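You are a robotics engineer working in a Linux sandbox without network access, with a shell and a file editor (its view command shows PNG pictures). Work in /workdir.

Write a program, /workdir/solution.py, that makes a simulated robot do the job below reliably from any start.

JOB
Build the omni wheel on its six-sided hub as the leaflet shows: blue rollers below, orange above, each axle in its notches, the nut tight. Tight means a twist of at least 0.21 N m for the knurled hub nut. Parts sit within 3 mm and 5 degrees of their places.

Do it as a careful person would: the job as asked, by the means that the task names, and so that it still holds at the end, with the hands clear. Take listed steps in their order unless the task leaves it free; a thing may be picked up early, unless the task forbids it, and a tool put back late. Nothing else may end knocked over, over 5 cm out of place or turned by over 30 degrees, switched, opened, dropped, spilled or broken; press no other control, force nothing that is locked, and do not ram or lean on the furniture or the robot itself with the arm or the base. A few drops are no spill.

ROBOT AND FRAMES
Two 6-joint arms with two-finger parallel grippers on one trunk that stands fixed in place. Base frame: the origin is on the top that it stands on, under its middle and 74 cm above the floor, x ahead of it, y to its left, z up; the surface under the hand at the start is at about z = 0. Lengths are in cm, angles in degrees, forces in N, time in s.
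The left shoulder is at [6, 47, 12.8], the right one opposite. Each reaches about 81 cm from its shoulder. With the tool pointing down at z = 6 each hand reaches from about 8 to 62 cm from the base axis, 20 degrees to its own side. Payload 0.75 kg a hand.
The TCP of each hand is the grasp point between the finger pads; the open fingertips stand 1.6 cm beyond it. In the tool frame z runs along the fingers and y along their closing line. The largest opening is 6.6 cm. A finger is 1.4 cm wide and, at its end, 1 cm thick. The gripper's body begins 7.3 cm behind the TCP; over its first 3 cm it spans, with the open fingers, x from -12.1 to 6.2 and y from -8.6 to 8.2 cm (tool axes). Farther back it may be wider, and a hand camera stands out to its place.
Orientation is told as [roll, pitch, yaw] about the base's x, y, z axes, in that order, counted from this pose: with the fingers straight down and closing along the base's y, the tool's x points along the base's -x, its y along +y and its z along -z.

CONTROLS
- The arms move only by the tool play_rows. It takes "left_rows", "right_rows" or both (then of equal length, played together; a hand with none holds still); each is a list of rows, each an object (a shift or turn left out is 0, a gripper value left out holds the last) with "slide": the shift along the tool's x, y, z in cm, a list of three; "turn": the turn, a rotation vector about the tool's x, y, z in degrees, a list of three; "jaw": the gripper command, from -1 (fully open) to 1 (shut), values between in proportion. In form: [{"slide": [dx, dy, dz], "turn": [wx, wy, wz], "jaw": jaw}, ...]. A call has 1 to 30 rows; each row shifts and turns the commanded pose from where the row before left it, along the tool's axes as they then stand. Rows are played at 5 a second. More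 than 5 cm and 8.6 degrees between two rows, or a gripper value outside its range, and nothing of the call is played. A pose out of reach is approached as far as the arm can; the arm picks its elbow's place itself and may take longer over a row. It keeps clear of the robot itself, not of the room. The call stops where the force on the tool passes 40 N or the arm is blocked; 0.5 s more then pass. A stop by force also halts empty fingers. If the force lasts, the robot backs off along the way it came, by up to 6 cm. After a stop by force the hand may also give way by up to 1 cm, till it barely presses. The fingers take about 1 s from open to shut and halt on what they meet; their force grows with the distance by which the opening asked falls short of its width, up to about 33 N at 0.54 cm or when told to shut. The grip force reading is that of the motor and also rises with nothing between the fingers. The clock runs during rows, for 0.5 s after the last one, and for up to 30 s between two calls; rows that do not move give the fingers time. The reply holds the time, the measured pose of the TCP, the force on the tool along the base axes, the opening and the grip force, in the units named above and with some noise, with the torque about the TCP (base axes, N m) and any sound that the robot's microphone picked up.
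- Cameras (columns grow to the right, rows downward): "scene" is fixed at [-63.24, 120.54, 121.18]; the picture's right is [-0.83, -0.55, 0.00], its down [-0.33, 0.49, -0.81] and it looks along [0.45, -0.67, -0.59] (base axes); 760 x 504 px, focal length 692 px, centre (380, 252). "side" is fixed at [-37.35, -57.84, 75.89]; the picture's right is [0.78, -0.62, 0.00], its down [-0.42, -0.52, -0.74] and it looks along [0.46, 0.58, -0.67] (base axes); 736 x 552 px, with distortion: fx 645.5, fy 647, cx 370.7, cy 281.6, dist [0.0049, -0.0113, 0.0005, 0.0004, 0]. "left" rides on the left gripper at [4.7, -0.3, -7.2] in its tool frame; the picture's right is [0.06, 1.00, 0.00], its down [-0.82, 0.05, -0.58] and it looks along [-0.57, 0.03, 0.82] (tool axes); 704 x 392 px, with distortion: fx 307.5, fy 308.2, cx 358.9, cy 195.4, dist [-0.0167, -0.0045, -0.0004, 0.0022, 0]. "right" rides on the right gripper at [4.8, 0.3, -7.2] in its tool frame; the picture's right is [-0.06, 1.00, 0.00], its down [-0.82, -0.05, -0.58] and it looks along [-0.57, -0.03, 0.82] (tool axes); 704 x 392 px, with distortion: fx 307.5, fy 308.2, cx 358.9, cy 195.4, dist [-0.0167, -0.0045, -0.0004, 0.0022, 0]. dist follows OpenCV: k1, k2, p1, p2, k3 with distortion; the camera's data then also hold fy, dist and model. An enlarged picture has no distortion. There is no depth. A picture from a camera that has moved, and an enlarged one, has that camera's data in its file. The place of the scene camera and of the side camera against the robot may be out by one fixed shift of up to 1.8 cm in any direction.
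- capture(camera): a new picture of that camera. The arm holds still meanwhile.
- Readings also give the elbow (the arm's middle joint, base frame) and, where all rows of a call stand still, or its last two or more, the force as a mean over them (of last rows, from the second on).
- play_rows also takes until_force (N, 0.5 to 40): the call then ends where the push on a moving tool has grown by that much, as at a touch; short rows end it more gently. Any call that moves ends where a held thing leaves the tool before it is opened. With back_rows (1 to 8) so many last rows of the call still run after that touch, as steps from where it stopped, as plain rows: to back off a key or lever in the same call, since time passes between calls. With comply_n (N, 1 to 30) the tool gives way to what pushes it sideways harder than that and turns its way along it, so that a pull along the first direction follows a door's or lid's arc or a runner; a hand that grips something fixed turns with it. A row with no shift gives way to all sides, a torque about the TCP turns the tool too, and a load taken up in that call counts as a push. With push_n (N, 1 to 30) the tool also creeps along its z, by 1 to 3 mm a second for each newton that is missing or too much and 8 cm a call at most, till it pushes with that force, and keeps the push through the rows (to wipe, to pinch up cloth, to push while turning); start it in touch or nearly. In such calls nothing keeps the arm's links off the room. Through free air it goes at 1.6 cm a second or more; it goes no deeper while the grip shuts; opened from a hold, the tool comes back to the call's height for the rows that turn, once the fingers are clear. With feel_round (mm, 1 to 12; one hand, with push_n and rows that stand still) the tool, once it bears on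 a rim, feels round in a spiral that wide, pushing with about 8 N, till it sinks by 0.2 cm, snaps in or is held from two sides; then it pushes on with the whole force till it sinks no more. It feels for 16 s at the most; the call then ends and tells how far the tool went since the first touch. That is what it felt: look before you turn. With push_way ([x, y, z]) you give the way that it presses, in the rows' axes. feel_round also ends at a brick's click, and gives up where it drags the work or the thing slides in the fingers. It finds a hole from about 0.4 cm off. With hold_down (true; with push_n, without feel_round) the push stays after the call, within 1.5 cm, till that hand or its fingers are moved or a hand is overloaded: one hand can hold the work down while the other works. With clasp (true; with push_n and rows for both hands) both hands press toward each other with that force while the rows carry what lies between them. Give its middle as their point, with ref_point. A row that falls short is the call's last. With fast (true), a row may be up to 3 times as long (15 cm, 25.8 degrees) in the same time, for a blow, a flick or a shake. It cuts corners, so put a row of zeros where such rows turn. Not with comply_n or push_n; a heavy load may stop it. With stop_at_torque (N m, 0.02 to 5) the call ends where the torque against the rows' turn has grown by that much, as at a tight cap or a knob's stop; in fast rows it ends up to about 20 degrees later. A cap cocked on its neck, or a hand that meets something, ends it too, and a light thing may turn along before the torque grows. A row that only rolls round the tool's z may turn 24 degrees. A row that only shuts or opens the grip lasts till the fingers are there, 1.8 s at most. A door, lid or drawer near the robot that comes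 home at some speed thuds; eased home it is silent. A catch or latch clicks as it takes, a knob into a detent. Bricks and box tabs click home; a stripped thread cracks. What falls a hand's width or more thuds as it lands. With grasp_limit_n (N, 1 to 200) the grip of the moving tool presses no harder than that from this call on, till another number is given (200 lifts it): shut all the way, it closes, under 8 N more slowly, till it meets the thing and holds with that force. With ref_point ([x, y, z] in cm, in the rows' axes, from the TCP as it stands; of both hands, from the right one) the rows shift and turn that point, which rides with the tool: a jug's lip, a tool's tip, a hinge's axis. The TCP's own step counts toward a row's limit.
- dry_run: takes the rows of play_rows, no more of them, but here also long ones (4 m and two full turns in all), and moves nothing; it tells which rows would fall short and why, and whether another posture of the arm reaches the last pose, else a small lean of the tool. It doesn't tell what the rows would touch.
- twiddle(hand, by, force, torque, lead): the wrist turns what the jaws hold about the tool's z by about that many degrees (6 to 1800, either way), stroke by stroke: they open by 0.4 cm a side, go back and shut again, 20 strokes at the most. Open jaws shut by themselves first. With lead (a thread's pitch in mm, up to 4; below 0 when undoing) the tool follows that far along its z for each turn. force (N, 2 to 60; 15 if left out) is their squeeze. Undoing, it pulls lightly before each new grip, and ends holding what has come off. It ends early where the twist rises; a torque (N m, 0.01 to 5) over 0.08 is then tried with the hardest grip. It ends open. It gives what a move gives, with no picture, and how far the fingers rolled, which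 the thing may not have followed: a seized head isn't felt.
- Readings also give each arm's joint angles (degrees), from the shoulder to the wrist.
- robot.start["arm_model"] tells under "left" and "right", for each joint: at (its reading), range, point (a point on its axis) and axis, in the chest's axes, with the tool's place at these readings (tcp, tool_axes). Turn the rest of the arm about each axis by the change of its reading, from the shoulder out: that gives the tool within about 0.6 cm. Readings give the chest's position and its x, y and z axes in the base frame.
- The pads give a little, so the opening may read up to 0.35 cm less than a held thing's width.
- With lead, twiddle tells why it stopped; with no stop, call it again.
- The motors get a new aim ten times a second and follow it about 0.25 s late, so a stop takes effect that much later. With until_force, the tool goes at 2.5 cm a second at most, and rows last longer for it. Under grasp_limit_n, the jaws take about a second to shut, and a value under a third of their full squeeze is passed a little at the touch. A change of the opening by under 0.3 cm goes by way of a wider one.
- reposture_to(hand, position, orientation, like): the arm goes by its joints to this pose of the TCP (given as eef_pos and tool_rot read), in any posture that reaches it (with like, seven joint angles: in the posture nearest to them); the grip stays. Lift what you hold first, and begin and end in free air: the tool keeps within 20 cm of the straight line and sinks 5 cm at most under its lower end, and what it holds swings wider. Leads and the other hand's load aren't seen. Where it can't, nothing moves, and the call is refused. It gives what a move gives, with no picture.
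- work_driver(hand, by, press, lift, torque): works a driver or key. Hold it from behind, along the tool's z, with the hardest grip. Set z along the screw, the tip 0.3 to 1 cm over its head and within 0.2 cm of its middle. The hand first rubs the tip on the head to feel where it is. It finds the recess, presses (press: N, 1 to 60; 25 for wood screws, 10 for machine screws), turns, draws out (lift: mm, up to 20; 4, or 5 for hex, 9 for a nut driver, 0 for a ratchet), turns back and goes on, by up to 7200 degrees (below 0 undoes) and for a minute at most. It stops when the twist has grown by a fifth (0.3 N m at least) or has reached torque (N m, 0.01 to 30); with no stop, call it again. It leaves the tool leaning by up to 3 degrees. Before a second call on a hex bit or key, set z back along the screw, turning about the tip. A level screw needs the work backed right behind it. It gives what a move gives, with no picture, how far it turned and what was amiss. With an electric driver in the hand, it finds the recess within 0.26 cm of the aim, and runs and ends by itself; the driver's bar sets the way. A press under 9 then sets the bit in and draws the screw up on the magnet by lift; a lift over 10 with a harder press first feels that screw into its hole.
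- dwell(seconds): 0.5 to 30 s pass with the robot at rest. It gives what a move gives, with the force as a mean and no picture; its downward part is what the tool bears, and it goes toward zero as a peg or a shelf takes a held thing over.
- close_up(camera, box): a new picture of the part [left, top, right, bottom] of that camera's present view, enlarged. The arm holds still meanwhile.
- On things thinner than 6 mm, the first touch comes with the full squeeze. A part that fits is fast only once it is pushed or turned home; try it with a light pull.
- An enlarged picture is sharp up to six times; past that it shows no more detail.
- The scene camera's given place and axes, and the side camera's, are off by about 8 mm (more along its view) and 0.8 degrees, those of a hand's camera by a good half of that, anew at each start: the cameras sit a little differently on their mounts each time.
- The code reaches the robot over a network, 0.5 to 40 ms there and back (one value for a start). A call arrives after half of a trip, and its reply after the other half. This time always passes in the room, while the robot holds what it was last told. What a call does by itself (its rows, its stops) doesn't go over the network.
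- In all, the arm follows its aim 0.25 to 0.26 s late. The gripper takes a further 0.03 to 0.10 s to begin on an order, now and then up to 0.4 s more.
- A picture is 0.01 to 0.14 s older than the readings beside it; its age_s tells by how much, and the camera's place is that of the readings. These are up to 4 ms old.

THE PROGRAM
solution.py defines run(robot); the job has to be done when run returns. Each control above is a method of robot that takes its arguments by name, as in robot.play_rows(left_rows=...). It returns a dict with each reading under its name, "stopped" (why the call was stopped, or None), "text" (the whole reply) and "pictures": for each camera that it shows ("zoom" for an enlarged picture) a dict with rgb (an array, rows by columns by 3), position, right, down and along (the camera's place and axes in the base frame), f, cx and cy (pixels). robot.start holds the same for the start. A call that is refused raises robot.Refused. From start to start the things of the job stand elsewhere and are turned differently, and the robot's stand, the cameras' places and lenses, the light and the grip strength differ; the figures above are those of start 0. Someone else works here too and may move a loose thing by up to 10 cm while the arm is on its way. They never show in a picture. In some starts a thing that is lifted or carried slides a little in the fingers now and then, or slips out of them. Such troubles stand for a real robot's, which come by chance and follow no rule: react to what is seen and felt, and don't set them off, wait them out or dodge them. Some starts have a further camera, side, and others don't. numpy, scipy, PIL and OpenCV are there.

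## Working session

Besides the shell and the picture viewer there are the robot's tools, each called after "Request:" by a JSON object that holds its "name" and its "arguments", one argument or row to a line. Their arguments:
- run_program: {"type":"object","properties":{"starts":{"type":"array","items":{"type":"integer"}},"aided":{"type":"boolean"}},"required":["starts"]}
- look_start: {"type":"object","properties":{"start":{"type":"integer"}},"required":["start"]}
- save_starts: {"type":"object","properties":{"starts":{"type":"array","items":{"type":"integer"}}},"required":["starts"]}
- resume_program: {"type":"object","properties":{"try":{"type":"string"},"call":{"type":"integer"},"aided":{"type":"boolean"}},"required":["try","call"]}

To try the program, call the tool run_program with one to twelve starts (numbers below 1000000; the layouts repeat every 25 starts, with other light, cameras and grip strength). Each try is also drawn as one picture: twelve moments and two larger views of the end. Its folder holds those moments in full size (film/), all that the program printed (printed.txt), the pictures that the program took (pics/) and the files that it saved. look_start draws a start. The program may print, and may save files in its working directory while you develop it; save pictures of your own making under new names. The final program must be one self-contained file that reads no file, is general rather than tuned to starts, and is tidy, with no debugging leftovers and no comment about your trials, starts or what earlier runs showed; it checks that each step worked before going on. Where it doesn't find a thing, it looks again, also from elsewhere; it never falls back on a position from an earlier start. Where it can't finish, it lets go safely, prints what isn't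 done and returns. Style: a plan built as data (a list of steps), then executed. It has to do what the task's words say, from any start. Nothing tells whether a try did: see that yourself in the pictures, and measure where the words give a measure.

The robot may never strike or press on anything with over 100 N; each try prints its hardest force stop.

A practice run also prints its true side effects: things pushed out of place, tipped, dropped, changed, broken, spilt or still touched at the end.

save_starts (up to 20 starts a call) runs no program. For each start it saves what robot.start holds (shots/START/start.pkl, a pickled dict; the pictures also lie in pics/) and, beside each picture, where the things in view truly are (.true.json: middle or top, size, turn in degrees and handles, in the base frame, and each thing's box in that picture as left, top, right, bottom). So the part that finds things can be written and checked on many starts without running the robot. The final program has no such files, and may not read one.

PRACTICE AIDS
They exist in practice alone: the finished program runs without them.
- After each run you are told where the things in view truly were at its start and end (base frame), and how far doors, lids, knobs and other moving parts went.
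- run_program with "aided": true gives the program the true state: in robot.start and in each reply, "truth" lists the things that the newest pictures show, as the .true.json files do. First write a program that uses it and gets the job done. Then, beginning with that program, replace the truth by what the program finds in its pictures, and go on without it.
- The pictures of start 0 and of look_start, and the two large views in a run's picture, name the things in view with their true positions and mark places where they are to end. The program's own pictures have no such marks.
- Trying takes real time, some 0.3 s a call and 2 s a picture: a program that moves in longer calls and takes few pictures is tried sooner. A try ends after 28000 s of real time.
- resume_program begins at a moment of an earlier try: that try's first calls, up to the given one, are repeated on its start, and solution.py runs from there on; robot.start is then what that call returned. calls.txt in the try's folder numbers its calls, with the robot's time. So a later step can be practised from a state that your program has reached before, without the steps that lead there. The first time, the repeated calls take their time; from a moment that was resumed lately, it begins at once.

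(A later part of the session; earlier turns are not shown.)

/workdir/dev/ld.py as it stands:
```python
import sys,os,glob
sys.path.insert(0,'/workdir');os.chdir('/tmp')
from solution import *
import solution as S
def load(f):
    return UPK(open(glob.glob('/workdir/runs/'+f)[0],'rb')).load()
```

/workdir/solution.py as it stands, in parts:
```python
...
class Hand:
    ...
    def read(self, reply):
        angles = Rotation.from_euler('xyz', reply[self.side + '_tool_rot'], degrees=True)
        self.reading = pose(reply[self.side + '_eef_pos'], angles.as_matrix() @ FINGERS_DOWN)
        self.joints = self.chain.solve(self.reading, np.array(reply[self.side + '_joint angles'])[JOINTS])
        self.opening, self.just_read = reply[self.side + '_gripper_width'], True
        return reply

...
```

```bash
cd /workdir && cat src/g_handling.py
```

```text
# ---------------------------------------------------------------- handling

CRUISE = 10.5
NATURAL_YAW = -90.0
# x, y (to the hand's own side), z, yaw, pitch of the poses from which the table is searched
OUTLOOKS = [(16, 28, 20, -90, 20), (6, 25, 20, -90, 20), (17, 8, 20, -90, 20), (11, 16, 22, -90, 20),
            (23, 26, 24, -100, 20), (0, 24, 22, -100, 25), (17, 34, 22, -170, 15), (18, 14, 24, -170, 15),
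            (19, -8, 22, -120, 15)]
OVER_TRAY, OVER_MIDDLE = OUTLOOKS[0], OUTLOOKS[2]
LOOKING_YAWS = (0, -35, 35, -70)
FACING_EASEL = (13, 3, 20, -10, 0)
PARKED = (20, 34, 20, -50, 0)
# lean about the axle and pitch about the closing line with which a roller may be taken
ROLLER_TILTS = list(itertools.product((0, 8, -8, 14, -14, 20, -20), (0, 9, -9, 15, -15, 21, -21)))


def own_side(hand, x, y, z, yaw, pitch):
    return pointing_down(x, y * hand.sign, z, yaw * hand.sign, pitch)


def unnatural(hand, at):
    """How far a hand pose's yaw is from the one that suits that arm best."""
    return abs(wrap(yaw_of(at) - 180 - NATURAL_YAW * hand.sign))


def apart(a, b):
    """The level distance between two poses."""
    return np.linalg.norm((a - b)[:2, 3])


class Handler(Sight):
    """Moves the hands, and finds, takes and carries parts."""

    def __init__(self, robot):
        super().__init__(robot)
        self.sightings, self.failed_grips, self.part, self.taken_at = {}, [], None, None

    # ---- getting about

    def way_to(self, hand, target, then=()):
        """Waypoints over everything on the table to a pose from which others can be reached, or None."""
        if min(self.easel_room(carry(at, GRIPPER_CORNERS)) for at in (target, *then)) < 0.6:
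            return None
        here = hand.at
        near_wheel = self.wheel and min(apart(at, self.wheel.at) for at in (here, target)) < 10
        hop = apart(here, target) < 5 and min(here[2, 3], target[2, 3]) > (8 if near_wheel else 5)
        lift, drop = ([hand.above(at, CRUISE)] if at[2, 3] < CRUISE - 1 else [] for at in (here, target))
        before, after = (pose([18, 17 * hand.sign, CRUISE + 3], at[:3, :3]) for at in (here, target))
        ways = [[]] * int(hop) + [lift + via + drop for via in ([], [before], [after], [before, after])]
        return next((way + [target] for way in ways if hand.can_reach(way + [target, *then])), None)

    def try_travel(self, hand, targets, opening=None):
        """Go to the first of the targets that can be reached, if any can."""
        way = next(filter(None, (self.way_to(hand, target) for target in targets)), None)
        if way:
            hand.move(*way, last_pace=2.5, opening=opening)
        return bool(way)

    def travel(self, hand, targets, opening=None):
        if not self.try_travel(hand, targets, opening):
            raise OutOfReach('no way leads there')

    def park(self, hand):
        if not hand.aligned:
            hand.align_command()
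        x, y = hand.at[:2, 3]
        if x > 26:
            back = pose((24 - x, -np.clip(y * hand.sign - 34, 0, 12) * hand.sign, 1))
            hand.move(back @ hand.at, last_pace=3.0)
        if apart(hand.at, own_side(hand, *PARKED)) > 3:
            self.travel(hand, [own_side(hand, *PARKED)])

    def take_turn(self, hand):
        """Get the other hand out of the way and this one ready."""
        self.park(next(other for other in self.hands if other is not hand))
        if not hand.aligned:
            hand.align_command()

    # ---- finding

    def survey(self, hand, outlook, things):
        """Look from high up and note where things like these may lie."""
        if not self.try_travel(hand, [own_side(hand, *outlook)], FULL_OPENING):
            return
        view = self.picture(hand)
        middle = hand.at[:3, 3] + 4 * hand.camera[:3, 2] * [1, 1, 0]
        for thing in things:
            leads = self.leads(hand, view, thing, middle, 20)
            if leads and not thing.kind.small:
                fit = self.recognise(hand, view, thing, leads)
                place = hand.camera @ fit.at
                nearest = min(leads, key=lambda at: apart(at, place))
                leads = [flat(*nearest[:3, 3], yaw_of(place))] if fit.score > ENOUGH else []
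            known = self.sightings.get(thing.kind, [])
            self.sightings[thing.kind] = leads + [at for at in known if all(apart(at, lead) > 2.5 for lead in leads)]

    def viewpoints(self, hand, thing, at, yaws):
        """Poses from which a thing at a pose is seen well."""
        top = at[2, 3] + (STUD_TOP if thing is self.wheel else thing.kind.top) + thing.kind.radius / 3
        back = pose((0.5 if thing.kind.small else 3.0, 0, 0))
        for rise, yaw, pitch in itertools.product((3.5, 8), yaws, (0, 14, -14)):
            yield pointing_down(*at[:2, 3], top + rise, (NATURAL_YAW + yaw) * hand.sign, pitch) @ back

    def inspect(self, hand, thing, at, looks=0):
        """Look closely for a thing near a pose, from a new side after earlier looks; take it into the filter."""
        if not self.try_travel(hand, self.viewpoints(hand, thing, at, np.roll(LOOKING_YAWS, -looks)), FULL_OPENING):
            return False
        thing.at, thing.holder = at, None
        view = self.picture(hand, thing.bounds(2.0))
        others = [self.in_camera(hand, self.wheel)] if self.wheel and thing is not self.wheel else []
        leads = sorted(self.leads(hand, view, thing, at[:3, 3], 2.5), key=lambda lead: apart(lead, at))
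        fit = self.recognise(hand, view, thing, leads[:3], others)
        if fit.score < ENOUGH:
            return False
        found = thing.kind.nearest_like(hand.camera @ fit.at, at)
        rests = (0.0,) if thing is self.wheel else (thing.kind.rest, thing.kind.rest - TRAY_FLOOR)
        rest = min(rests, key=lambda height: abs(height - found[2, 3]))
        if thing.kind.small or tilt_of(found) > 7 or abs(found[2, 3] - rest) > 2:
            thing.at = found
            self.adopt(thing, [1, 1, 0.3], [3, 3, 8])
        else:
            thing.at = flat(*found[:2, 3], rest if hand.calibrated else rests[0], yaw_of(found))
            self.adopt(thing, [2, 2, 0.1], [0.2, 0.2, 8])
        expected = self.expect(hand, thing)
        guess = thing.kind.nearest_like(fit.at, expected[0])
        self.correct(expected, self.fit(view, thing, guess, expected[2], 0.15, expected[0], others))
        return True

    def find(self, hand, thing):
        """Bring a hand over a thing: first where it was last seen, then after looking round."""
        for looks, outlook in enumerate([None] + OUTLOOKS):
            if outlook:
                self.survey(hand, outlook, [thing])
            leads = self.sightings.get(thing.kind, [])
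            leads.sort(key=lambda at: apart(at, self.wheel.at if self.wheel else flat(16, 0)))
            while leads:
                if self.inspect(hand, thing, leads.pop(0), looks):
                    return
        raise Trouble('the %s is nowhere to be seen' % thing.kind.name)

    def look_round(self, hand, thing, yaws):
        """See a thing from several sides, which tells the arm's errors."""
        for yaw in yaws:
            if self.try_travel(hand, [next(self.viewpoints(hand, thing, thing.at, [yaw]))]):
                if not self.track(hand, self.picture(hand, thing.bounds(1.5)), thing, search=2.5):
                    raise Trouble('the %s was lost from sight' % thing.kind.name)

    def lose_wheel(self):
        self.wheel.stands_well = False
        raise Trouble('the wheel is no longer where it was')

    def visit_wheel(self, hand):
        """Bring a hand over the wheel and see that it is still there."""
        self.take_turn(hand)
        if not self.inspect(hand, self.wheel, self.wheel.at):
            self.lose_wheel()

    def try_to_see_wheel(self, hand, screens=(), turned=1.5):
        """Measure the wheel from where the hand is; gives the picture and the wheel's pose in it, or None.

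        screens are (shape, pose) pairs in the wheel's frame that may hide some of it."""
        wheel = self.wheel
        self.loosen(wheel, [0.15, 0.15, 0.02], [0.2, 0.2, turned])
        view = self.picture(hand, np.vstack([wheel.bounds(0.8), carry(wheel.at, 1.1 * STUD_TOP * UP)]))
        at = self.in_camera(hand, wheel)[1]
        fit = self.track(hand, view, wheel, [(shape, at @ place) for shape, place in screens], search=2.0)
        return fit and (view, fit.at)

    def see_wheel(self, hand, screens=(), turned=1.5):
        return self.try_to_see_wheel(hand, screens, turned) or self.lose_wheel()

    # ---- gripping

    def grips(self, hand, thing, goal):
        """Ways to hold a thing on its way to a goal, best first: (hand pose in its frame, opening before, width)."""
        kind, found = thing.kind, []
        if thing is self.wheel:
            for yaw in range(0, 360, 20):
                at = pointing_down(0, 0, NECK_TOP + 0.3, yaw) @ pose(-hand.roll_axis)
                found.append((max(unnatural(hand, end @ at) for end in (thing.at, goal)), at, 2.6, 2 * STUD_RADIUS))
        elif kind.rolls:
            level = inverse(thing.at) @ kind.nearest_like(thing.at, flat(yaw=yaw_of(thing.at)))
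            for (lean, pitch), flip, opening in itertools.product(ROLLER_TILTS, (0, 180), (3.3, 2.8)):
                at = level @ pose(axes=turn([0, 0, flip]) @ FINGERS_DOWN @ turn([0, pitch, 0]) @ turn([lean, 0, 0]))
                cost = abs(lean) + 3 * abs(pitch) + unnatural(hand, thing.at @ at) / 2.5
                if opening > 3 or apart(thing.at, self.wheel.at) < 8:
                    found.append((cost - 30 * opening, at @ pose((0, 0, 0.36)), opening, 2 * ROLLER_RADIUS))
        elif kind is NUT:
            for yaw, pitch in itertools.product(range(0, 360, 20), (0, 12, -12)):
                at = pointing_down(0, 0, 0.45, yaw, pitch) @ pose(-hand.roll_axis)
                found.append((unnatural(hand, thing.at @ at) + 20 * abs(pitch), at, 4.6, 2 * NUT_RADIUS))
        else:
            opening = 4.1 if kind is STAR and apart(thing.at, self.wheel.at) < 1 else 5.5
            for yaw, pitch in itertools.product(range(0, 360, 60), (0, 10, -10)):
                at = pointing_down(0, 0, max(kind.top - 0.95, 0.3), yaw + 90 + POCKET_YAW[kind], pitch)
                found.append((unnatural(hand, thing.at @ at) + 8 * abs(pitch), at, opening, 3.6))
        found.sort(key=lambda grip: (self.failures_like(thing.at @ grip[1]), grip[0]))
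        return [grip[1:] for grip in found]

    def failures_like(self, at):
        """How often the fingers have failed to get hold at about this pose."""
        return sum(np.all(np.abs(gap(at, failed)) < [1, 1, 1, 10, 10, 10]) for failed in self.failed_grips)

    def meets_wheel(self, at, opening):
        """Whether a finger at a hand pose would meet the post, a plate or a fitted roller."""
        rises = np.arange(-0.1, 6, 0.5)
        fingers = np.vstack([np.c_[0 * rises + x, side * (opening / 2 + inset + slope * rises), -rises]
                             for x in (-0.7, 0, 0.7) for side in (-1, 1)
                             for inset, slope in ((0, 0.09), (0.5, 0.15), (1.0, 0), (0.15, 0.44))])
        points = carry(inverse(self.wheel.at) @ at, fingers)
        post = np.interp(points[:, 2], [POST_TOP, NECK_TOP, STUD_TOP], [1.05, 0.6, 0.6], right=0)
        return np.any(np.hypot(*points[:, :2].T) < post) or np.any(self.wheel.shape.holds(points))

    def grasp(self, hand, thing, goal=None):
        """Close the fingers on a thing that the hand is over, so that it can be taken straight to a goal."""
        name, on_wheel = thing.kind.name, apart(thing.at, self.wheel.at) < 6
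        clear = thing.kind.top + 1.2 if thing.kind.rolls else 2.0
        for room, (grip, opening, width) in itertools.product((0.9, 0.3), self.grips(hand, thing, goal)):
            target = thing.at @ grip
            if thing.kind.small and self.meets_wheel(target, opening):
                continue
            over = raised(target, max(clear + 1.5, STUD_TOP + 1.5 - target[2, 3] if on_wheel else 0))
            onward = [] if goal is None else hand.leeway(goal @ grip)
            way = self.way_to(hand, over, hand.leeway(target, room) + onward)
            if way:
                break
        else:
            raise OutOfReach('the %s cannot be reached' % name)
        hand.move(*way, raised(target, clear), last_pace=1.0, opening=opening)
        self.failed_grips.append(target)
        others = [self.in_camera(hand, self.wheel)] if thing.kind is not self.wheel.kind else []
        if not self.track(hand, self.picture(hand, thing.bounds(0.4)), thing, others):
            raise Trouble('the %s is no longer where it was' % name)
        if not hand.land(thing.at @ grip, 1.5, 0.2, 0.14, 6):
            raise Trouble('the fingers do not get round the %s' % name)
        before = hand.at
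        hand.open_to(0.0)
        if not -0.55 < hand.opening - width < 0.7:
            raise Trouble('the fingers closed to %.1f cm on the %s' % (hand.opening, name))
        self.failed_grips.pop()
        if not on_wheel or thing is self.wheel:
            self.taken_at = before
        hand.load, hand.width = thing, hand.opening
        thing.at, thing.holder = inverse(before) @ thing.at, hand
        thing.at[1, 3] = 0
        self.adopt(thing, [0.12, 0.12, 0.12], [3, 3, 3])

    def pick(self, hand, kind):
        self.part = Thing(kind, pose(), self.PART)
        self.find(hand, self.part)
        self.grasp(hand, self.part)
        hand.move(raised(hand.at, 2.5), last_pace=1.2)
        self.check_hold(hand)
        return self.part

    def check_hold(self, hand):
        if hand.has_lost_load:
            raise Trouble('the %s has slipped out of the fingers' % hand.load.kind.name)

    def release(self, hand):
        """Count what the hand holds as lying where it is."""
        thing, hand.load = hand.load, None
        thing.at, thing.holder = thing.place, None
        self.adopt(thing, [0.15, 0.15, 0.2], [3, 3, 3])

    def let_go(self, hand, slack, height):
        """Open by some slack, back out along the fingers, rise to a height and open fully."""
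        if hand.load:
            self.release(hand)
        hand.open_to(hand.opening + slack)
        back = hand.at @ BACK_OUT
        if not hand.is_easy(back):
            back = hand.above(hand.at, back[2, 3])
        hand.move(back, hand.above(back, max(height, back[2, 3])), pace=1.0, last_pace=2.5)
        hand.open_to(FULL_OPENING)

    def put_back(self, hand):
        """Lay what the hand holds where it was taken from."""
        thing = hand.load
        self.travel(hand, [raised(self.taken_at, 2.0)])
        hand.move(raised(self.taken_at, 0.1), last_pace=0.5, free=False)
        self.let_go(hand, 1.0, CRUISE)
        self.sightings.setdefault(thing.kind, []).append(thing.kind.nearest_like(thing.at, flat(yaw=yaw_of(thing.at))))

    def empty_hands(self):
        """Get both hands empty and up in free air."""
        for hand in self.hands:
            if hand.load and hand.has_lost_load:
                self.release(hand)
            if hand.load:
                hand.move(hand.above(hand.at, max(CRUISE, hand.at[2, 3])), last_pace=1.0)
                self.take_turn(hand)
                self.put_back(hand)
            elif hand.at[2, 3] < CRUISE - 1:
                self.let_go(hand, 0.45, CRUISE)

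    # ---- carrying to the wheel

    def aim(self, hand, seat):
        """The hand pose that puts what it holds at a pose."""
        held = hand.load.at
        if hand.load.kind.rolls:
            held = hand.load.kind.nearest_like(held, pose(axes=np.c_[held[:3, 0], held[:3, 1], -UP]))
        return seat @ inverse(held)

    def carry_over(self, hand, options, rise):
        """Bring the held part over the first of some poses on the wheel that can be reached; gives its index."""
        for index, option in enumerate(options):
            target = self.aim(hand, self.wheel.at @ option)
            way = self.way_to(hand, raised(target, rise), hand.leeway(target))
            if way:
                hand.move(*way, last_pace=1.5)
                self.see_both(hand)
                return index
        raise OutOfReach('the %s cannot be brought to its place' % self.part.kind.name)

    def see_part(self, hand, view, others=()):
        """Measure how the held part sits in the fingers."""
        self.check_hold(hand)
        for shift, spin in ((0.06, 1.5), (0.4, 10)):
            self.loosen(self.part, [shift] * 3, [spin] * 3)
            fit = self.track(hand, view, self.part, others)
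            if fit:
                return fit
        raise Trouble('the %s does not sit in the fingers as it did' % self.part.kind.name)

    def see_both(self, hand):
        """Measure the held part and the wheel under it."""
        part, wheel = self.part, self.wheel
        view = self.picture(hand, np.vstack([part.bounds(0.3), wheel.bounds(0.3)]))
        self.see_part(hand, view, [self.in_camera(hand, wheel)])
        self.loosen(wheel, [0.05, 0.05, 0.02], [0.2, 0.2, 0.7])
        if not self.track(hand, view, wheel, [self.in_camera(hand, part)], search=2.0):
            self.lose_wheel()

    def offset(self, seat):
        """How the part lies against a seat on the wheel, in the seat's axes."""
        at = inverse(self.wheel.at @ seat) @ self.part.place
        return gap(self.part.kind.nearest_like(at, pose()), pose())
```

```bash
cd /workdir && cat src/h_job.py src/i_plan.py
```

```text
# ---------------------------------------------------------------- the steps of the job

# room that the leaning hands need between the hub and the robot's pole, and between it and the leaflet
POLE_ROOM, EASEL_ROOM = 16.2, 11.8
# how far to either side of the robot's middle both arms work well
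SIDE_ROOM = 1.5
# pushes on the nut (N), which keep the hub from turning on the table
RUNNING_PUSH, TIGHTENING_PUSH = 14.0, 35.0
# twists asked for in turn (N m) while the hub slides on the table first; 0.21 makes the nut tight
TWISTS = (0.36, 0.31, 0.26)


class Builder(Handler):
    """Builds the wheel. checked holds the kinds of parts that have been seen to be in place."""

    def __init__(self, robot):
        super().__init__(robot)
        self.checked, self.nut_height, self.tight = set(), None, False

    def get_ready(self, hand, plate, *others):
        """Let a hand learn its errors and see what lies on its side."""
        for each in self.hands:
            if not each.aligned:
                each.align_command()
        if hand.at[0, 3] > 26:
            self.park(hand)
        for outlook in OUTLOOKS:
            if self.try_travel(hand, [own_side(hand, *outlook)], FULL_OPENING) and self.measure_fingers(hand):
                break
        else:
            raise Trouble('the camera does not make out the fingers')
        thing = Thing(plate, pose(), self.PART)
        self.find(hand, thing)
        self.look_round(hand, thing, (-50, 50, 0))
        self.survey(hand, OVER_TRAY, [Thing(kind, pose(), None) for kind in others])
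        hand.calibrated, self.sightings[plate] = True, [thing.at]
        self.park(hand)

    def stand_wheel(self, hand):
        """Find the hub, with whatever is on it, and see that the hands will have room all round it."""
        self.take_turn(hand)
        if self.easel is None:
            self.travel(hand, [own_side(hand, *FACING_EASEL)])
            self.measure_easel(hand, self.picture(hand))
        wheel = self.wheel or Wheel(self.WHEEL)
        self.survey(hand, OVER_MIDDLE, [wheel])
        self.wheel = wheel
        self.find(hand, wheel)
        self.look_round(hand, wheel, (-35,))
        x, y = wheel.at[:2, 3]
        farthest = max(x + self.easel_room(wheel.at[None, :3, 3]) - EASEL_ROOM, POLE_ROOM)
        has_room = POLE_ROOM - 0.3 < x < farthest + 0.3 and abs(y) < SIDE_ROOM + 1.5
        if not has_room and self.nut_height is None:
            self.move_wheel(hand, flat(min((POLE_ROOM + farthest) / 2, POLE_ROOM + 2),
                                       np.clip(y, -SIDE_ROOM, SIDE_ROOM), 0, yaw_of(wheel.at)))
        elif wheel.kind in ROLLERS_OF:
            self.count_rollers(hand, ROLLERS_OF[wheel.kind])
        wheel.stands_well = True

    def move_wheel(self, hand, goal):
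        """Take the wheel by its stud, lift it just off the table and stand it at another pose."""
        wheel = self.wheel
        self.grasp(hand, wheel, goal)
        target = self.aim(hand, goal)
        hand.move(raised(hand.at, 0.7), raised(target, 0.7), target, pace=1.0, last_pace=0.3, free=False)
        self.let_go(hand, 1.5, CRUISE)
        self.visit_wheel(hand)
        if wheel.kind in ROLLERS_OF:
            self.count_rollers(hand, ROLLERS_OF[wheel.kind])

    # ---- carriers and cover

    def see_on_post(self, hand, seat):
        """How far the held plate is above its seat, and how far it is turned on the post.

        The cover hides the post's flats, so its turn is reckoned from that of the carrier under it."""
        view = self.picture(hand, np.vstack([self.part.bounds(0.5), carry(self.wheel.at, STUD_TOP * UP)]))
        at = self.see_part(hand, view).at
        height, twist = self.against_post(view, self.part.kind, at, seat[2, 3])
        return height, self.offset(seat)[5] + self.wheel.twist if self.part.kind is STAR else twist

    def leave_plate(self, hand, seat, twist):
        """Turn the held plate square to the post and let it go."""
        for _ in range(3):
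            if abs(twist) > 0.8:
                hand.roll(twist + 0.3 * np.sign(twist))
                twist = self.see_on_post(hand, seat)[1]
        self.wheel.at = nudged(self.wheel.at, self.offset(seat) * [0, 0, 0, 0, 0, 1])
        self.release(hand)

    def put_plate(self, hand, kind):
        """Slide a carrier or the cover down the post, with its pockets over the rollers."""
        wheel, seat = self.wheel, flat(z=self.wheel.height)
        self.visit_wheel(hand)
        self.pick(hand, kind)
        yaws = sorted(range(0, 360, 60), key=lambda yaw: unnatural(hand, self.aim(hand, wheel.at @ flat(yaw=yaw))))
        yaw = yaws[self.carry_over(hand, [seat @ flat(yaw=yaw) for yaw in yaws], STUD_TOP + 1.0 - wheel.height)]
        for wiggle in (0, 1.2, -1.2, 0):
            entry = self.aim(hand, wheel.at @ flat(z=NECK_TOP + 0.35, yaw=yaw + wiggle - wheel.twist / 3))
            hand.land(entry, 1.5, 0.12, 0.25)
            hand.move(self.aim(hand, wheel.at @ seat @ flat(z=0.05, yaw=yaw + wiggle)), last_pace=0.6, free=False)
            height, twist = self.see_on_post(hand, seat)
            if height < 0.35:
                break
            hand.move(raised(entry, 2.0))
            self.see_both(hand)
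        else:
            self.checked -= {BLUE if kind is MIDDLE else ORANGE}
            raise Trouble('the %s does not go down the post' % kind.name)
        self.leave_plate(hand, seat, twist)
        wheel.plates.append(kind)
        wheel.rebuild()
        self.let_go(hand, 0.45 if kind is STAR else 1.9, CRUISE)

    def settle_plate(self, hand, kind):
        """See that the uppermost plate is down and square to the post; turn it, or take it off, if not."""
        wheel, seat = self.wheel, flat(z=self.wheel.level)
        self.take_turn(hand)
        for limit in (1.8, 2.4, 3.0, 4.5):
            for yaw in (0, -50, 50):
                self.travel(hand, self.viewpoints(hand, wheel, wheel.at, (yaw, 0)), FULL_OPENING)
                view, at = self.see_wheel(hand)
                height, wheel.twist = self.against_post(view, kind, at @ seat, wheel.level)
                if height < 0.25:
                    break
            if height < 0.25 and (kind is STAR or abs(wheel.twist) < limit):
                return self.checked.add(kind)
            self.part = Thing(kind, wheel.at @ seat, self.PART)
            self.adopt(self.part, [0.1, 0.1, 0.3], [1, 1, 1])
            self.grasp(hand, self.part)
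            if height >= 0.25:
                wheel.plates.pop()
                wheel.rebuild()
                self.checked -= {BLUE if kind is MIDDLE else ORANGE}
                raise Trouble('the %s is not down on its seat' % kind.name)
            self.leave_plate(hand, seat, self.see_on_post(hand, seat)[1])
            self.let_go(hand, 0.45 if kind is STAR else 1.9, CRUISE)
        raise Trouble('the %s does not stay square to the post' % kind.name)

    # ---- rollers

    def count_rollers(self, hand, kind, numbers=range(6), yaws=(0, -50, 50, -90)):
        """Look at some seats from several sides (None: from where the hand is) until their rollers are seen home."""
        wheel, numbers, home = self.wheel, set(numbers), set()
        laid, seen = wheel.rollers[kind] & numbers, False
        for yaw in yaws:
            viewpoints = () if yaw is None else self.viewpoints(hand, wheel, wheel.at, (yaw, yaw / 2))
            sight = (yaw is None or self.try_travel(hand, viewpoints, FULL_OPENING)) and self.try_to_see_wheel(hand)
            if sight:
                seen, (view, at) = True, sight
                home |= {k for k in numbers - home if self.roller_is_home(view, kind, SEATS[kind][k], at)}
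                wheel.twist = self.against_post(view, wheel.kind, at @ flat(z=wheel.level), wheel.level)[1]
                if len(home) >= len(laid):
                    break
        if not seen:
            self.lose_wheel()
        wheel.rollers[kind] = wheel.rollers[kind] - numbers | home
        wheel.rebuild()
        if len(home) < len(laid):
            self.sightings.setdefault(kind, []).extend(wheel.at @ SEATS[kind][k] for k in laid - home)
            raise Trouble('one %s is not in its notches' % kind.name)

    def check_rollers(self, hand, kind):
        self.take_turn(hand)
        self.count_rollers(hand, kind)
        self.checked.add(kind)

    def leanings(self, kind, leans):
        """(seat number, lean, pose) for a roller in each free seat, rolled so that the hand leans outward."""
        return [(k, lean, SEATS[kind][k] @ pose(axes=turn([lean, 0, 0]) @ turn([0, 0, flip])))
                for k in set(range(6)) - self.wheel.rollers[kind] for flip in (0, 180) for lean in leans]

    def turn_wheel(self, hand, kind):
        """Turn the free seats toward the hand's shoulder."""
        wheel = self.wheel
        self.visit_wheel(hand)
        free = np.mean([at[:3, 3] for _, _, at in self.leanings(kind, [0])], 0)
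        shoulder = carry(inverse(wheel.at), hand.chain.points[0])
        angle = wrap(np.degrees(np.arctan2(*shoulder[1::-1]) - np.arctan2(*free[1::-1])))
        self.move_wheel(hand, wheel.at @ flat(yaw=np.clip(angle, -130, 130)))

    def put_roller(self, hand, kind):
        """Lay a roller's axle into a pair of free notches, the hand leaning outward to clear the carrier."""
        wheel = self.wheel
        self.take_turn(hand)
        targets = [wheel.at @ at @ pointing_down(0, 0, 0, 0) for _, _, at in self.leanings(kind, [14])]
        if not any(self.way_to(hand, raised(target, 3.0), hand.leeway(target)) for target in targets):
            self.turn_wheel(hand, kind)
        self.pick(hand, kind)
        options = sorted(self.leanings(kind, (18, 13, 8)),
                         key=lambda option: unnatural(hand, self.aim(hand, wheel.at @ option[2])) - 10 * option[1])
        try:
            number, _, leaning = options[self.carry_over(hand, [option[2] for option in options], 3.0)]
            if not any(self.lower_roller(hand, SEATS[kind][number], leaning) for _ in range(8)):
                raise OutOfReach('the %s does not go into its notches' % kind.name)
        except OutOfReach:
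            self.empty_hands()
            self.turn_wheel(hand, kind)
            raise
        wheel.rollers[kind].add(number)
        wheel.rebuild()
        self.let_go(hand, 0.6, hand.at[2, 3] + 6.0)
        self.count_rollers(hand, kind, [number], (None, 0, -50, 50))

    def lower_roller(self, hand, seat, leaning):
        """Bring the held roller down to just over its notches, by stages; False where it comes out askew."""
        wheel = self.wheel
        corners = carry(self.aim(hand, leaning), [[x, y, 0] for x in (-0.7, 0.7) for y in (-2.05, 2.05)])
        rise = max(0.3, wheel.height + 0.15 - corners[np.hypot(*corners[:, :2].T) < ORBIT, 2].min())
        hover = self.aim(hand, wheel.at @ raised(leaning, 1.6))
        hand.move(raised(hover, 1.2))
        hand.land(hover, 1.2, 0.08, 0.35)
        self.see_both(hand)
        off = self.offset(seat)
        if np.any(np.abs(off[[0, 1, 5]]) > [0.1, 0.14, 3.5]):
            return False
        hand.sink(off[2] - 0.95)
        off = self.offset(seat)
        if np.any(np.abs(off[:3] - [0, 0, 0.95]) > [0.17, 0.2, 0.22]):
            return False
        hand.sink(off[2] - rise)
        self.see_both(hand)
        return np.all(np.abs(self.offset(seat) - [0, 0, rise, 0, 0, 0]) < [0.16, 0.13, 0.25, 90, 5, 4])

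    # ---- the nut

    def over_stud(self, hand, height, yaw):
        """The hand pose with the wrist's roll axis on the stud."""
        place = carry(self.wheel.at, height * UP)
        return pointing_down(*place, NATURAL_YAW * hand.sign + yaw) @ pose(-hand.roll_axis)

    def free_stroke(self, hand):
        """How far the wrist can turn over the stud, half to either side of its natural yaw."""
        for stroke in (240, 200, 160, 120, 80):
            poses = [self.over_stud(hand, STUD_TOP - 0.3, yaw) for yaw in np.linspace(stroke, -stroke, 9) / 2]
            if self.way_to(hand, raised(poses[0], 3.0), poses):
                return stroke
        raise Trouble('the hand has no room over the stud')

    def start_nut(self, hand):
        """Set the nut on the stud and give it its first turn."""
        wheel, seat = self.wheel, flat(z=STUD_TOP)
        self.visit_wheel(hand)
        stroke = min(self.free_stroke(hand), 120)
        self.pick(hand, NUT)
        turned = flat(yaw=yaw_of(self.over_stud(hand, 0, stroke / 2)) - yaw_of(self.aim(hand, wheel.at)))
        self.carry_over(hand, [seat @ turned], 2.0)
        for _ in range(8):
            hover = self.aim(hand, wheel.at @ raised(seat, 0.5) @ turned)
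            hand.move(raised(hover, 1.2))
            hand.land(hover, 1.2, 0.07, 0.25)
            self.see_both(hand)
            if np.hypot(*self.offset(seat)[:2]) < 0.11:
                hand.sink(self.offset(seat)[2] + 0.5)
                self.see_both(hand)
                if self.offset(seat)[2] < -0.25:
                    break
        else:
            raise Trouble('the nut does not go on the stud')
        self.release(hand)
        self.nut_height = STUD_TOP - 0.5
        hand.press(7)
        hand.roll(stroke)
        hand.press(0)
        self.let_go(hand, 1.6, CRUISE)

    def see_nut(self, hand, yaw):
        """Look at the nut on the stud; gives how far it is above the cover."""
        hand.move(raised(hand.at, 1.0), self.over_stud(hand, self.nut_height + NUT_HEIGHT + 1.8, yaw),
                  pace=1.5, last_pace=1.5, opening=5.2)
        view, at = self.see_wheel(hand, [(NUT.shape, flat(z=self.nut_height))], turned=8)
        spread = spread_about(at[:3, :3], [0.05, 0.05, 0.2], [1, 1, 5])
        fit = max((self.fit(view, Thing(NUT, pose(), None), at @ flat(z=self.nut_height - 0.04, yaw=spin), spread, 0.15)
                   for spin in (0, 5, 10, 15)), key=lambda f: f.score)
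        if fit.score < ENOUGH:
            raise Trouble('the nut is not seen on the stud')
        self.nut_height = (inverse(at) @ fit.at)[2, 3]
        return self.nut_height - self.wheel.height

    def rub_nut(self, hand, yaw, push, angle, **options):
        """Press both fingertips on top of the nut and turn it by friction; the push holds the hub still."""
        hand.open_to(2.0)
        hand.land(self.over_stud(hand, self.nut_height + NUT_HEIGHT + 0.3, yaw), 1.2, 0.1, 0.25)
        hand.sink(0.6)
        hand.press(push)
        hand.roll(angle, **options)
        hand.press(0)

    def run_nut_down(self, hand):
        self.visit_wheel(hand)
        stroke, before = self.free_stroke(hand), np.inf
        for _ in range(8 + 3000 // stroke):
            left = self.see_nut(hand, stroke / 2)
            if left < 0.055 or before - 0.015 < left < 0.14:
                return self.checked.add(NUT)
            self.rub_nut(hand, stroke / 2, RUNNING_PUSH, np.clip((left - 0.02) / THREAD_PITCH * 360, 80, stroke))
            before = left
        raise Trouble('the nut does not run down the thread')

    def tighten_nut(self, hand):
        """Turn the nut until the wrist is stopped by the twist, and see that it is down on the cover."""
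        self.visit_wheel(hand)
        for twist in TWISTS:
            self.see_nut(hand, 35)
            try:
                self.rub_nut(hand, 35, TIGHTENING_PUSH, 50, pace=2.7, stop_at_torque=twist)
            except Stopped as stop:
                self.tight = self.see_nut(hand, 0) < 0.14 and 'torque grew' in str(stop)
                hand.align_command()
                if self.tight:
                    return
        raise Trouble('the nut does not take the twist')


# ---------------------------------------------------------------- the plan

Step = collections.namedtuple('Step', 'name hands action arguments is_done')


def make_plan(job):
    """The steps in the leaflet's order. Each lists the hands that try it in turn, and tells when it is done."""
    left, right = job.hands
    lefts, rights = (left, left, left, right) * 2, (right, right, right, left) * 2

    def plate_steps(hands, kind):
        return [Step('put on the ' + kind.name, hands, job.put_plate, [kind],
                     lambda: job.wheel and kind in job.wheel.plates),
                Step('settle the ' + kind.name, hands, job.settle_plate, [kind], lambda: kind in job.checked)]

    def roller_steps(hands, kind):
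        return [Step('lay in %s %d' % (kind.name, count), hands, job.put_roller, [kind],
                     lambda count=count: job.wheel and len(job.wheel.rollers[kind]) >= count)
                for count in range(1, 7)] + [
                Step('check the %ss' % kind.name, hands, job.check_rollers, [kind], lambda: kind in job.checked)]

    return [
        Step('ready the left hand', [left] * 5, job.get_ready, [LOWER, BLUE, NUT], lambda: left.calibrated),
        Step('ready the right hand', [right] * 5, job.get_ready, [MIDDLE, STAR, ORANGE], lambda: right.calibrated),
        Step('stand the hub clear', [left, right] * 4, job.stand_wheel, [],
             lambda: job.wheel and job.wheel.stands_well),
        *plate_steps(lefts, LOWER),
        *roller_steps(lefts, BLUE),
        *plate_steps(rights, MIDDLE),
        *roller_steps(rights, ORANGE),
        *plate_steps(rights, STAR),
        Step('start the nut', lefts, job.start_nut, [], lambda: job.nut_height is not None),
        Step('run the nut down', lefts, job.run_nut_down, [], lambda: NUT in job.checked),
        Step('tighten the nut', lefts[:4], job.tighten_nut, [], lambda: job.tight),
    ]


def attempt(robot, name, action, *arguments):
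    """Run an action; if it goes wrong, say so and give False."""
    try:
        action(*arguments)
    except (Trouble, robot.Refused, np.linalg.LinAlgError) as trouble:
        print('%s: %s' % (name, trouble))
        return False
    return True


def execute(robot, job, plan):
    """Always take the first step that is not done, until none is left or one has failed too often."""
    failures = collections.Counter()
    while True:
        step = next((step for step in plan if not step.is_done()), None)
        if step is None or failures[step.name] == len(step.hands):
            return
        hand = step.hands[failures[step.name]]
        if not attempt(robot, step.name, step.action, hand, *step.arguments):
            failures[step.name] += 1
            if not any(attempt(robot, 'empty the hands', job.empty_hands) for _ in range(3)):
                return


def run(robot):
    job = Builder(robot)
    plan = make_plan(job)
    execute(robot, job, plan)
    for hand in job.hands:
        attempt(robot, 'park the %s hand' % hand.side, job.park, hand)
    missing = [step.name for step in plan if not step.is_done()]
    print('Not done: %s.' % '; '.join(missing) if missing else 'The wheel is built and its nut is tight.')
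```

```bash
cd /workdir && cp -r src dev/src_v5 && cat src/*.py > solution.py && python -c "import ast;ast.parse(open('solution.py').read())" && cat dev/hooks.py && cat dev/off.py && cat lg.sh && ls runs | tail -8
```

```text
# ================= dev hooks
import pickle,time,traceback,os,glob
from PIL import Image
np.set_printoptions(precision=2,suppress=True,linewidth=190)
class D: n=0;calls=0;log=None;truth={};view=None;im=None;clock=0;robot=None
def say(*a):
    if D.log is None: D.log=open('log.txt','w')
    print('[%d c%d t%.0f]'%(D.n,D.calls,D.clock),*a,file=D.log,flush=True)
class Spy:
    def __init__(s,r): s.r=r;s.start=r.start;s.Refused=r.Refused;s.keep(r.start)
    def keep(s,r):
        D.clock=r.get('clock',D.clock)
        if r.get('truth'): D.truth=r['truth']
    def __getattr__(s,n):
        def f(**k):
            D.calls+=1;r=getattr(s.r,n)(**k);s.keep(r)
            if r.get('stopped') or (n!='dry_run' and 'short' in r['text']): say('!!',n,r['stopped'] or [l for l in r['text'].split('\n') if 'short' in l])
            if 'sound' in r['text'] or 'hear' in r['text']: say('sound',[l for l in r['text'].split('\n') if 'sound' in l or 'hear' in l])
            return r
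        return f
def flush():
    if D.im is not None: Image.fromarray(D.im).save('p%03d.jpg'%D.n,quality=85);D.im=None
def wrapm(cls,name):
    def deco(f):
        old=getattr(cls,name);setattr(cls,name,lambda *a,**k:f(old,*a,**k))
    return deco
@wrapm(Sight,'picture')
def _(old,s,hand,*a,**k):
    flush();v=old(s,hand,*a,**k);D.n+=1;D.im=(255*(v.rgb/255.)**.75).astype(np.uint8);D.view=v;return v
@wrapm(Belief,'correct')
def _(old,s,e,fit):
    say('   fit %.2f n%d inn'%(fit.score,fit.count),gap(fit.at,e[0]),'sd',np.sqrt(np.diag(e[2]))[[0,1,2,5]]);old(s,e,fit)
    rows=getattr(fit,'rows',None)
    if rows is not None:
        for p in D.view.pixels(carry(fit.at,rows[::2,:3])): cv2.circle(D.im,tuple(np.round(p).astype(int)),0,(255,0,255),-1)
_fs=fit_shape
def fit_shape(view,shape,guess,prior,reach=.3,others=(),anchor=None):
    f=_fs(view,shape,guess,prior,reach,others,anchor)
    if f.count: f.rows=LAST[0]
    return f
LAST=[None];_ve=visible_edges
def visible_edges(*a):
    LAST[0]=_ve(*a);return LAST[0]
@wrapm(Sight,'fit')
def _(old,s,view,thing,*a,**k):
    f=old(s,view,thing,*a,**k);D.scores=getattr(D,'scores',[])+[round(f.score,2)];return f
for _n in ('track','recognise','inspect','survey','grasp','see_both','measure_fingers','measure_easel'):
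    def mk(n):
        @wrapm(Builder,n)
        def _(old,s,hand,*a,**k):
            D.scores=[];t=time.process_time();r=old(s,hand,*a,**k)
            th=[x for x in a if isinstance(x,Thing)]
            if n in('track','recognise'): say('  ',n,'wheel' if th[0] is s.wheel else th[0].kind.name,bool(r) if n=='track' else '',np.array(D.scores),'%.1fs'%(time.process_time()-t))
            if n=='inspect': say(n,th[0].kind.name,r,th[0].at[:3,3],'%.1f'%yaw_of(th[0].at))
            if n=='survey': say(n,{k.name:[at[:2,3].round(1).tolist() for at in v] for k,v in s.sightings.items()})
            if n=='grasp': say(n,th[0].kind.name,'w',hand.opening,'in hand',th[0].at[:3,3])
            if n=='see_both': say(n,'in hand',s.part.at[:3,3],'w',hand.opening,'wheel',s.wheel.at[:3,3],'%.1f'%yaw_of(s.wheel.at))
            if n=='measure_easel': say(n,r and s.easel[:2,3],r and yaw_of(s.easel))
            return r
    mk(_n)
@wrapm(Builder,'offset')
def _(old,s,seat):
    r=old(s,seat);say('OFFSET',r);return r
@wrapm(Sight,'against_post')
def _(old,s,*a):
    global fit_shape
    keep=fit_shape;fs=[]
    def fit_shape(*a):
        fs.append(keep(*a));return fs[-1]
    r=old(s,*a);fit_shape=keep;f=max(fs,key=lambda f:f.score);say('TWIST',np.array(r),np.array([x.score for x in fs]),f.count)
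    if f.count:
        for p in D.view.pixels(carry(f.at,f.rows[:,:3])): cv2.circle(D.im,tuple(np.round(p).astype(int)),0,(0,255,0),-1)
    return r
@wrapm(Hand,'move')
def _(old,h,*t,**k):
    old(h,*t,**k);say(' move',h.side[0],t[-1][:3,3].round(1),'yaw %.0f'%wrap(yaw_of(t[-1])-180),'miss',gap(h.at,t[-1])[:3])
def truth_line():
    hub=[t for t in D.truth if 'sided' in t['name']]
    if hub:
        c=np.array(hub[0]['centre']);say('TRUTH hub',c,hub[0]['yaw'],hub[0]['tilt'],[(t['name'][:3],'r%.1f'%np.hypot(*(t['centre']-c)[:2]),t['centre'][2],t['yaw'],t['tilt']) for t in D.truth if t is not hub[0] and np.hypot(*(t['centre']-c)[:2])<7])
@wrapm(Sight,'roller_is_home')
def _(old,s,view,kind,seat,wheel_at):
    keep=s.fit;fs=[]
    def fit(*a,**k):
        fs.append(keep(*a,**k));return fs[-1]
    s.fit=fit;r=old(s,view,kind,seat,wheel_at);del s.fit;f=max(fs,key=lambda f:f.score)
    e=carry(inverse(wheel_at@seat)@f.at,[[-1.55,0,0],[1.55,0,0]])
    say('HOME',bool(r),'%.2f'%f.score,f.count,'x %.2f'%e[:,0].mean(),'y',e[:,1],'z',e[:,2])
    if f.count:
        for p in D.view.pixels(carry(f.at,f.rows[:,:3])): cv2.circle(D.im,tuple(np.round(p).astype(int)),0,(0,255,0) if r else (255,0,0),-1)
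    return r
@wrapm(Builder,'see_nut')
def _(old,s,hand,yaw):
    D.scores=[];r=old(s,hand,yaw);say('NUT left %.3f'%r,'wheel yaw %.1f'%yaw_of(s.wheel.at),np.array(D.scores));return r
import io
@wrapm(Builder,'move_wheel')
def _(old,s,hand,goal):
    say('NOTE move wheel',s.wheel.at[:2,3],'%.1f'%yaw_of(s.wheel.at),'->',goal[:2,3],'%.1f'%yaw_of(goal));old(s,hand,goal);say('NOTE moved',s.wheel.at[:3,3],'%.1f'%yaw_of(s.wheel.at),{k.name:v for k,v in s.wheel.rollers.items()});truth_line()
class PK(pickle.Pickler):
    def persistent_id(s,o):
        if isinstance(o,Spy): return 'robot'
        if isinstance(o,(Kind,type)):
            for n,v in globals().items():
                if v is o: return 'g:'+n
        if isinstance(o,(Group,Prism)):
            for n,v in SHAPES.items():
                if v is o: return 's:'+n
        if isinstance(o,Screen): return 'none'
class UPK(pickle.Unpickler):
    def persistent_load(s,p):
        return D.robot if p=='robot' else None if p=='none' else globals()[p[2:]] if p[0]=='g' else SHAPES[p[2:]]
def snapshot(b):
    with open('state%04d.pkl'%D.calls,'wb') as f:
        st=dict(b.robot.start);st['pictures']={k:dict(v,rgb=np.broadcast_to(np.uint8(0),v['rgb'].shape)) for k,v in st['pictures'].items() if k in('left','right')}
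        PK(f).dump((b,st,D.calls))
def restore(robot,f):
    b,robot.start,D.calls=UPK(open(f,'rb')).load()
    r=robot.dwell(seconds=.5)
    for h in b.hands: h.read(r)
    if b.wheel: b.wheel.rebuild()
    return b
_attempt=attempt
def attempt(robot,name,action,*arguments):
    say('STEP',name,arguments[0].side if arguments else '','cpu %.0f'%time.process_time())
    if arguments and isinstance(action.__self__,Builder): snapshot(action.__self__)
    def act(*a):
        try: action(*a)
        except Exception as e:
            say('Trouble',name,repr(e),'|',' < '.join('%s:%d'%(f.name,f.lineno) for f in traceback.extract_tb(e.__traceback__)[::-1] if f.name not in('_','<lambda>','act')));raise
    r=_attempt(robot,name,act,*arguments);truth_line();return r
_run=run;_Builder=Builder
def run(robot):
    global Builder
    D.robot=robot=Spy(robot)
    if RESUME: Builder=lambda r:(globals().__setitem__('Builder',_Builder),restore(r,RESUME))[1]
    try: _run(robot)
    finally: flush();say('END cpu %.0f'%time.process_time())
RESUME=None
@wrapm(Builder,'lower_roller')
def _(old,s,hand,seat,leaning):
    r=old(s,hand,seat,leaning);say('LEAN %.0f'%(180-tilt_of(hand.at)),bool(r),hand.load.kind.name[:4],'dir %.0f'%wrap(yaw_of(s.wheel.at@seat)-90),'hub',s.wheel.at[:2,3]);return r
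# offline helpers: state + picture n of a run
import json,re
from ld import *
def zoom(run,n):
    fs=sorted(glob.glob('/workdir/runs/%s/pics/*_zoom.png'%run),key=lambda f:int(os.path.basename(f).split('_')[0]))
    f=fs[n-1];p=json.load(open(f[:-3]+'json'));p['rgb']=np.array(Image.open(f).convert('RGB'));return p
def state(run,n):
    c=int(re.search(r'^\[%d c(\d+)'%n,open('/workdir/runs/%s/log.txt'%run).read(),re.M)[1])
    f=[f for f in sorted(glob.glob('/workdir/runs/%s/state*.pkl'%run)) if int(f[-8:-4])<=c][-1]
    b=load(f[len('/workdir/runs/'):])[0]
    if b.wheel: b.wheel.rebuild()
    return b
def at_picture(b,side,p,opening=6.6):
    h=b.hands[side];h.joints=h.chain.solve(camera_pose(p)@inverse(h.mount),h.joints);h.opening=opening
    v=View(p);S.D.im=p['rgb'].copy();S.D.view=v
    return h,v.without([carry(inverse(h.true_mount(h.errors)),x) for x in finger_bodies(opening)])
#!/bin/bash
grep -E "STEP|OFFSET|TRUTH|grasp|Trouble|Error|!!|sound|False|TWIST|NOTE|HOME|LEAN|NUT|END" /workdir/runs/$1*/log.txt | cut -c1-${2:-260}
043_start44
043_start45
044_start10
044_start11
044_start15
044_start33
044_start8
044_start9
```

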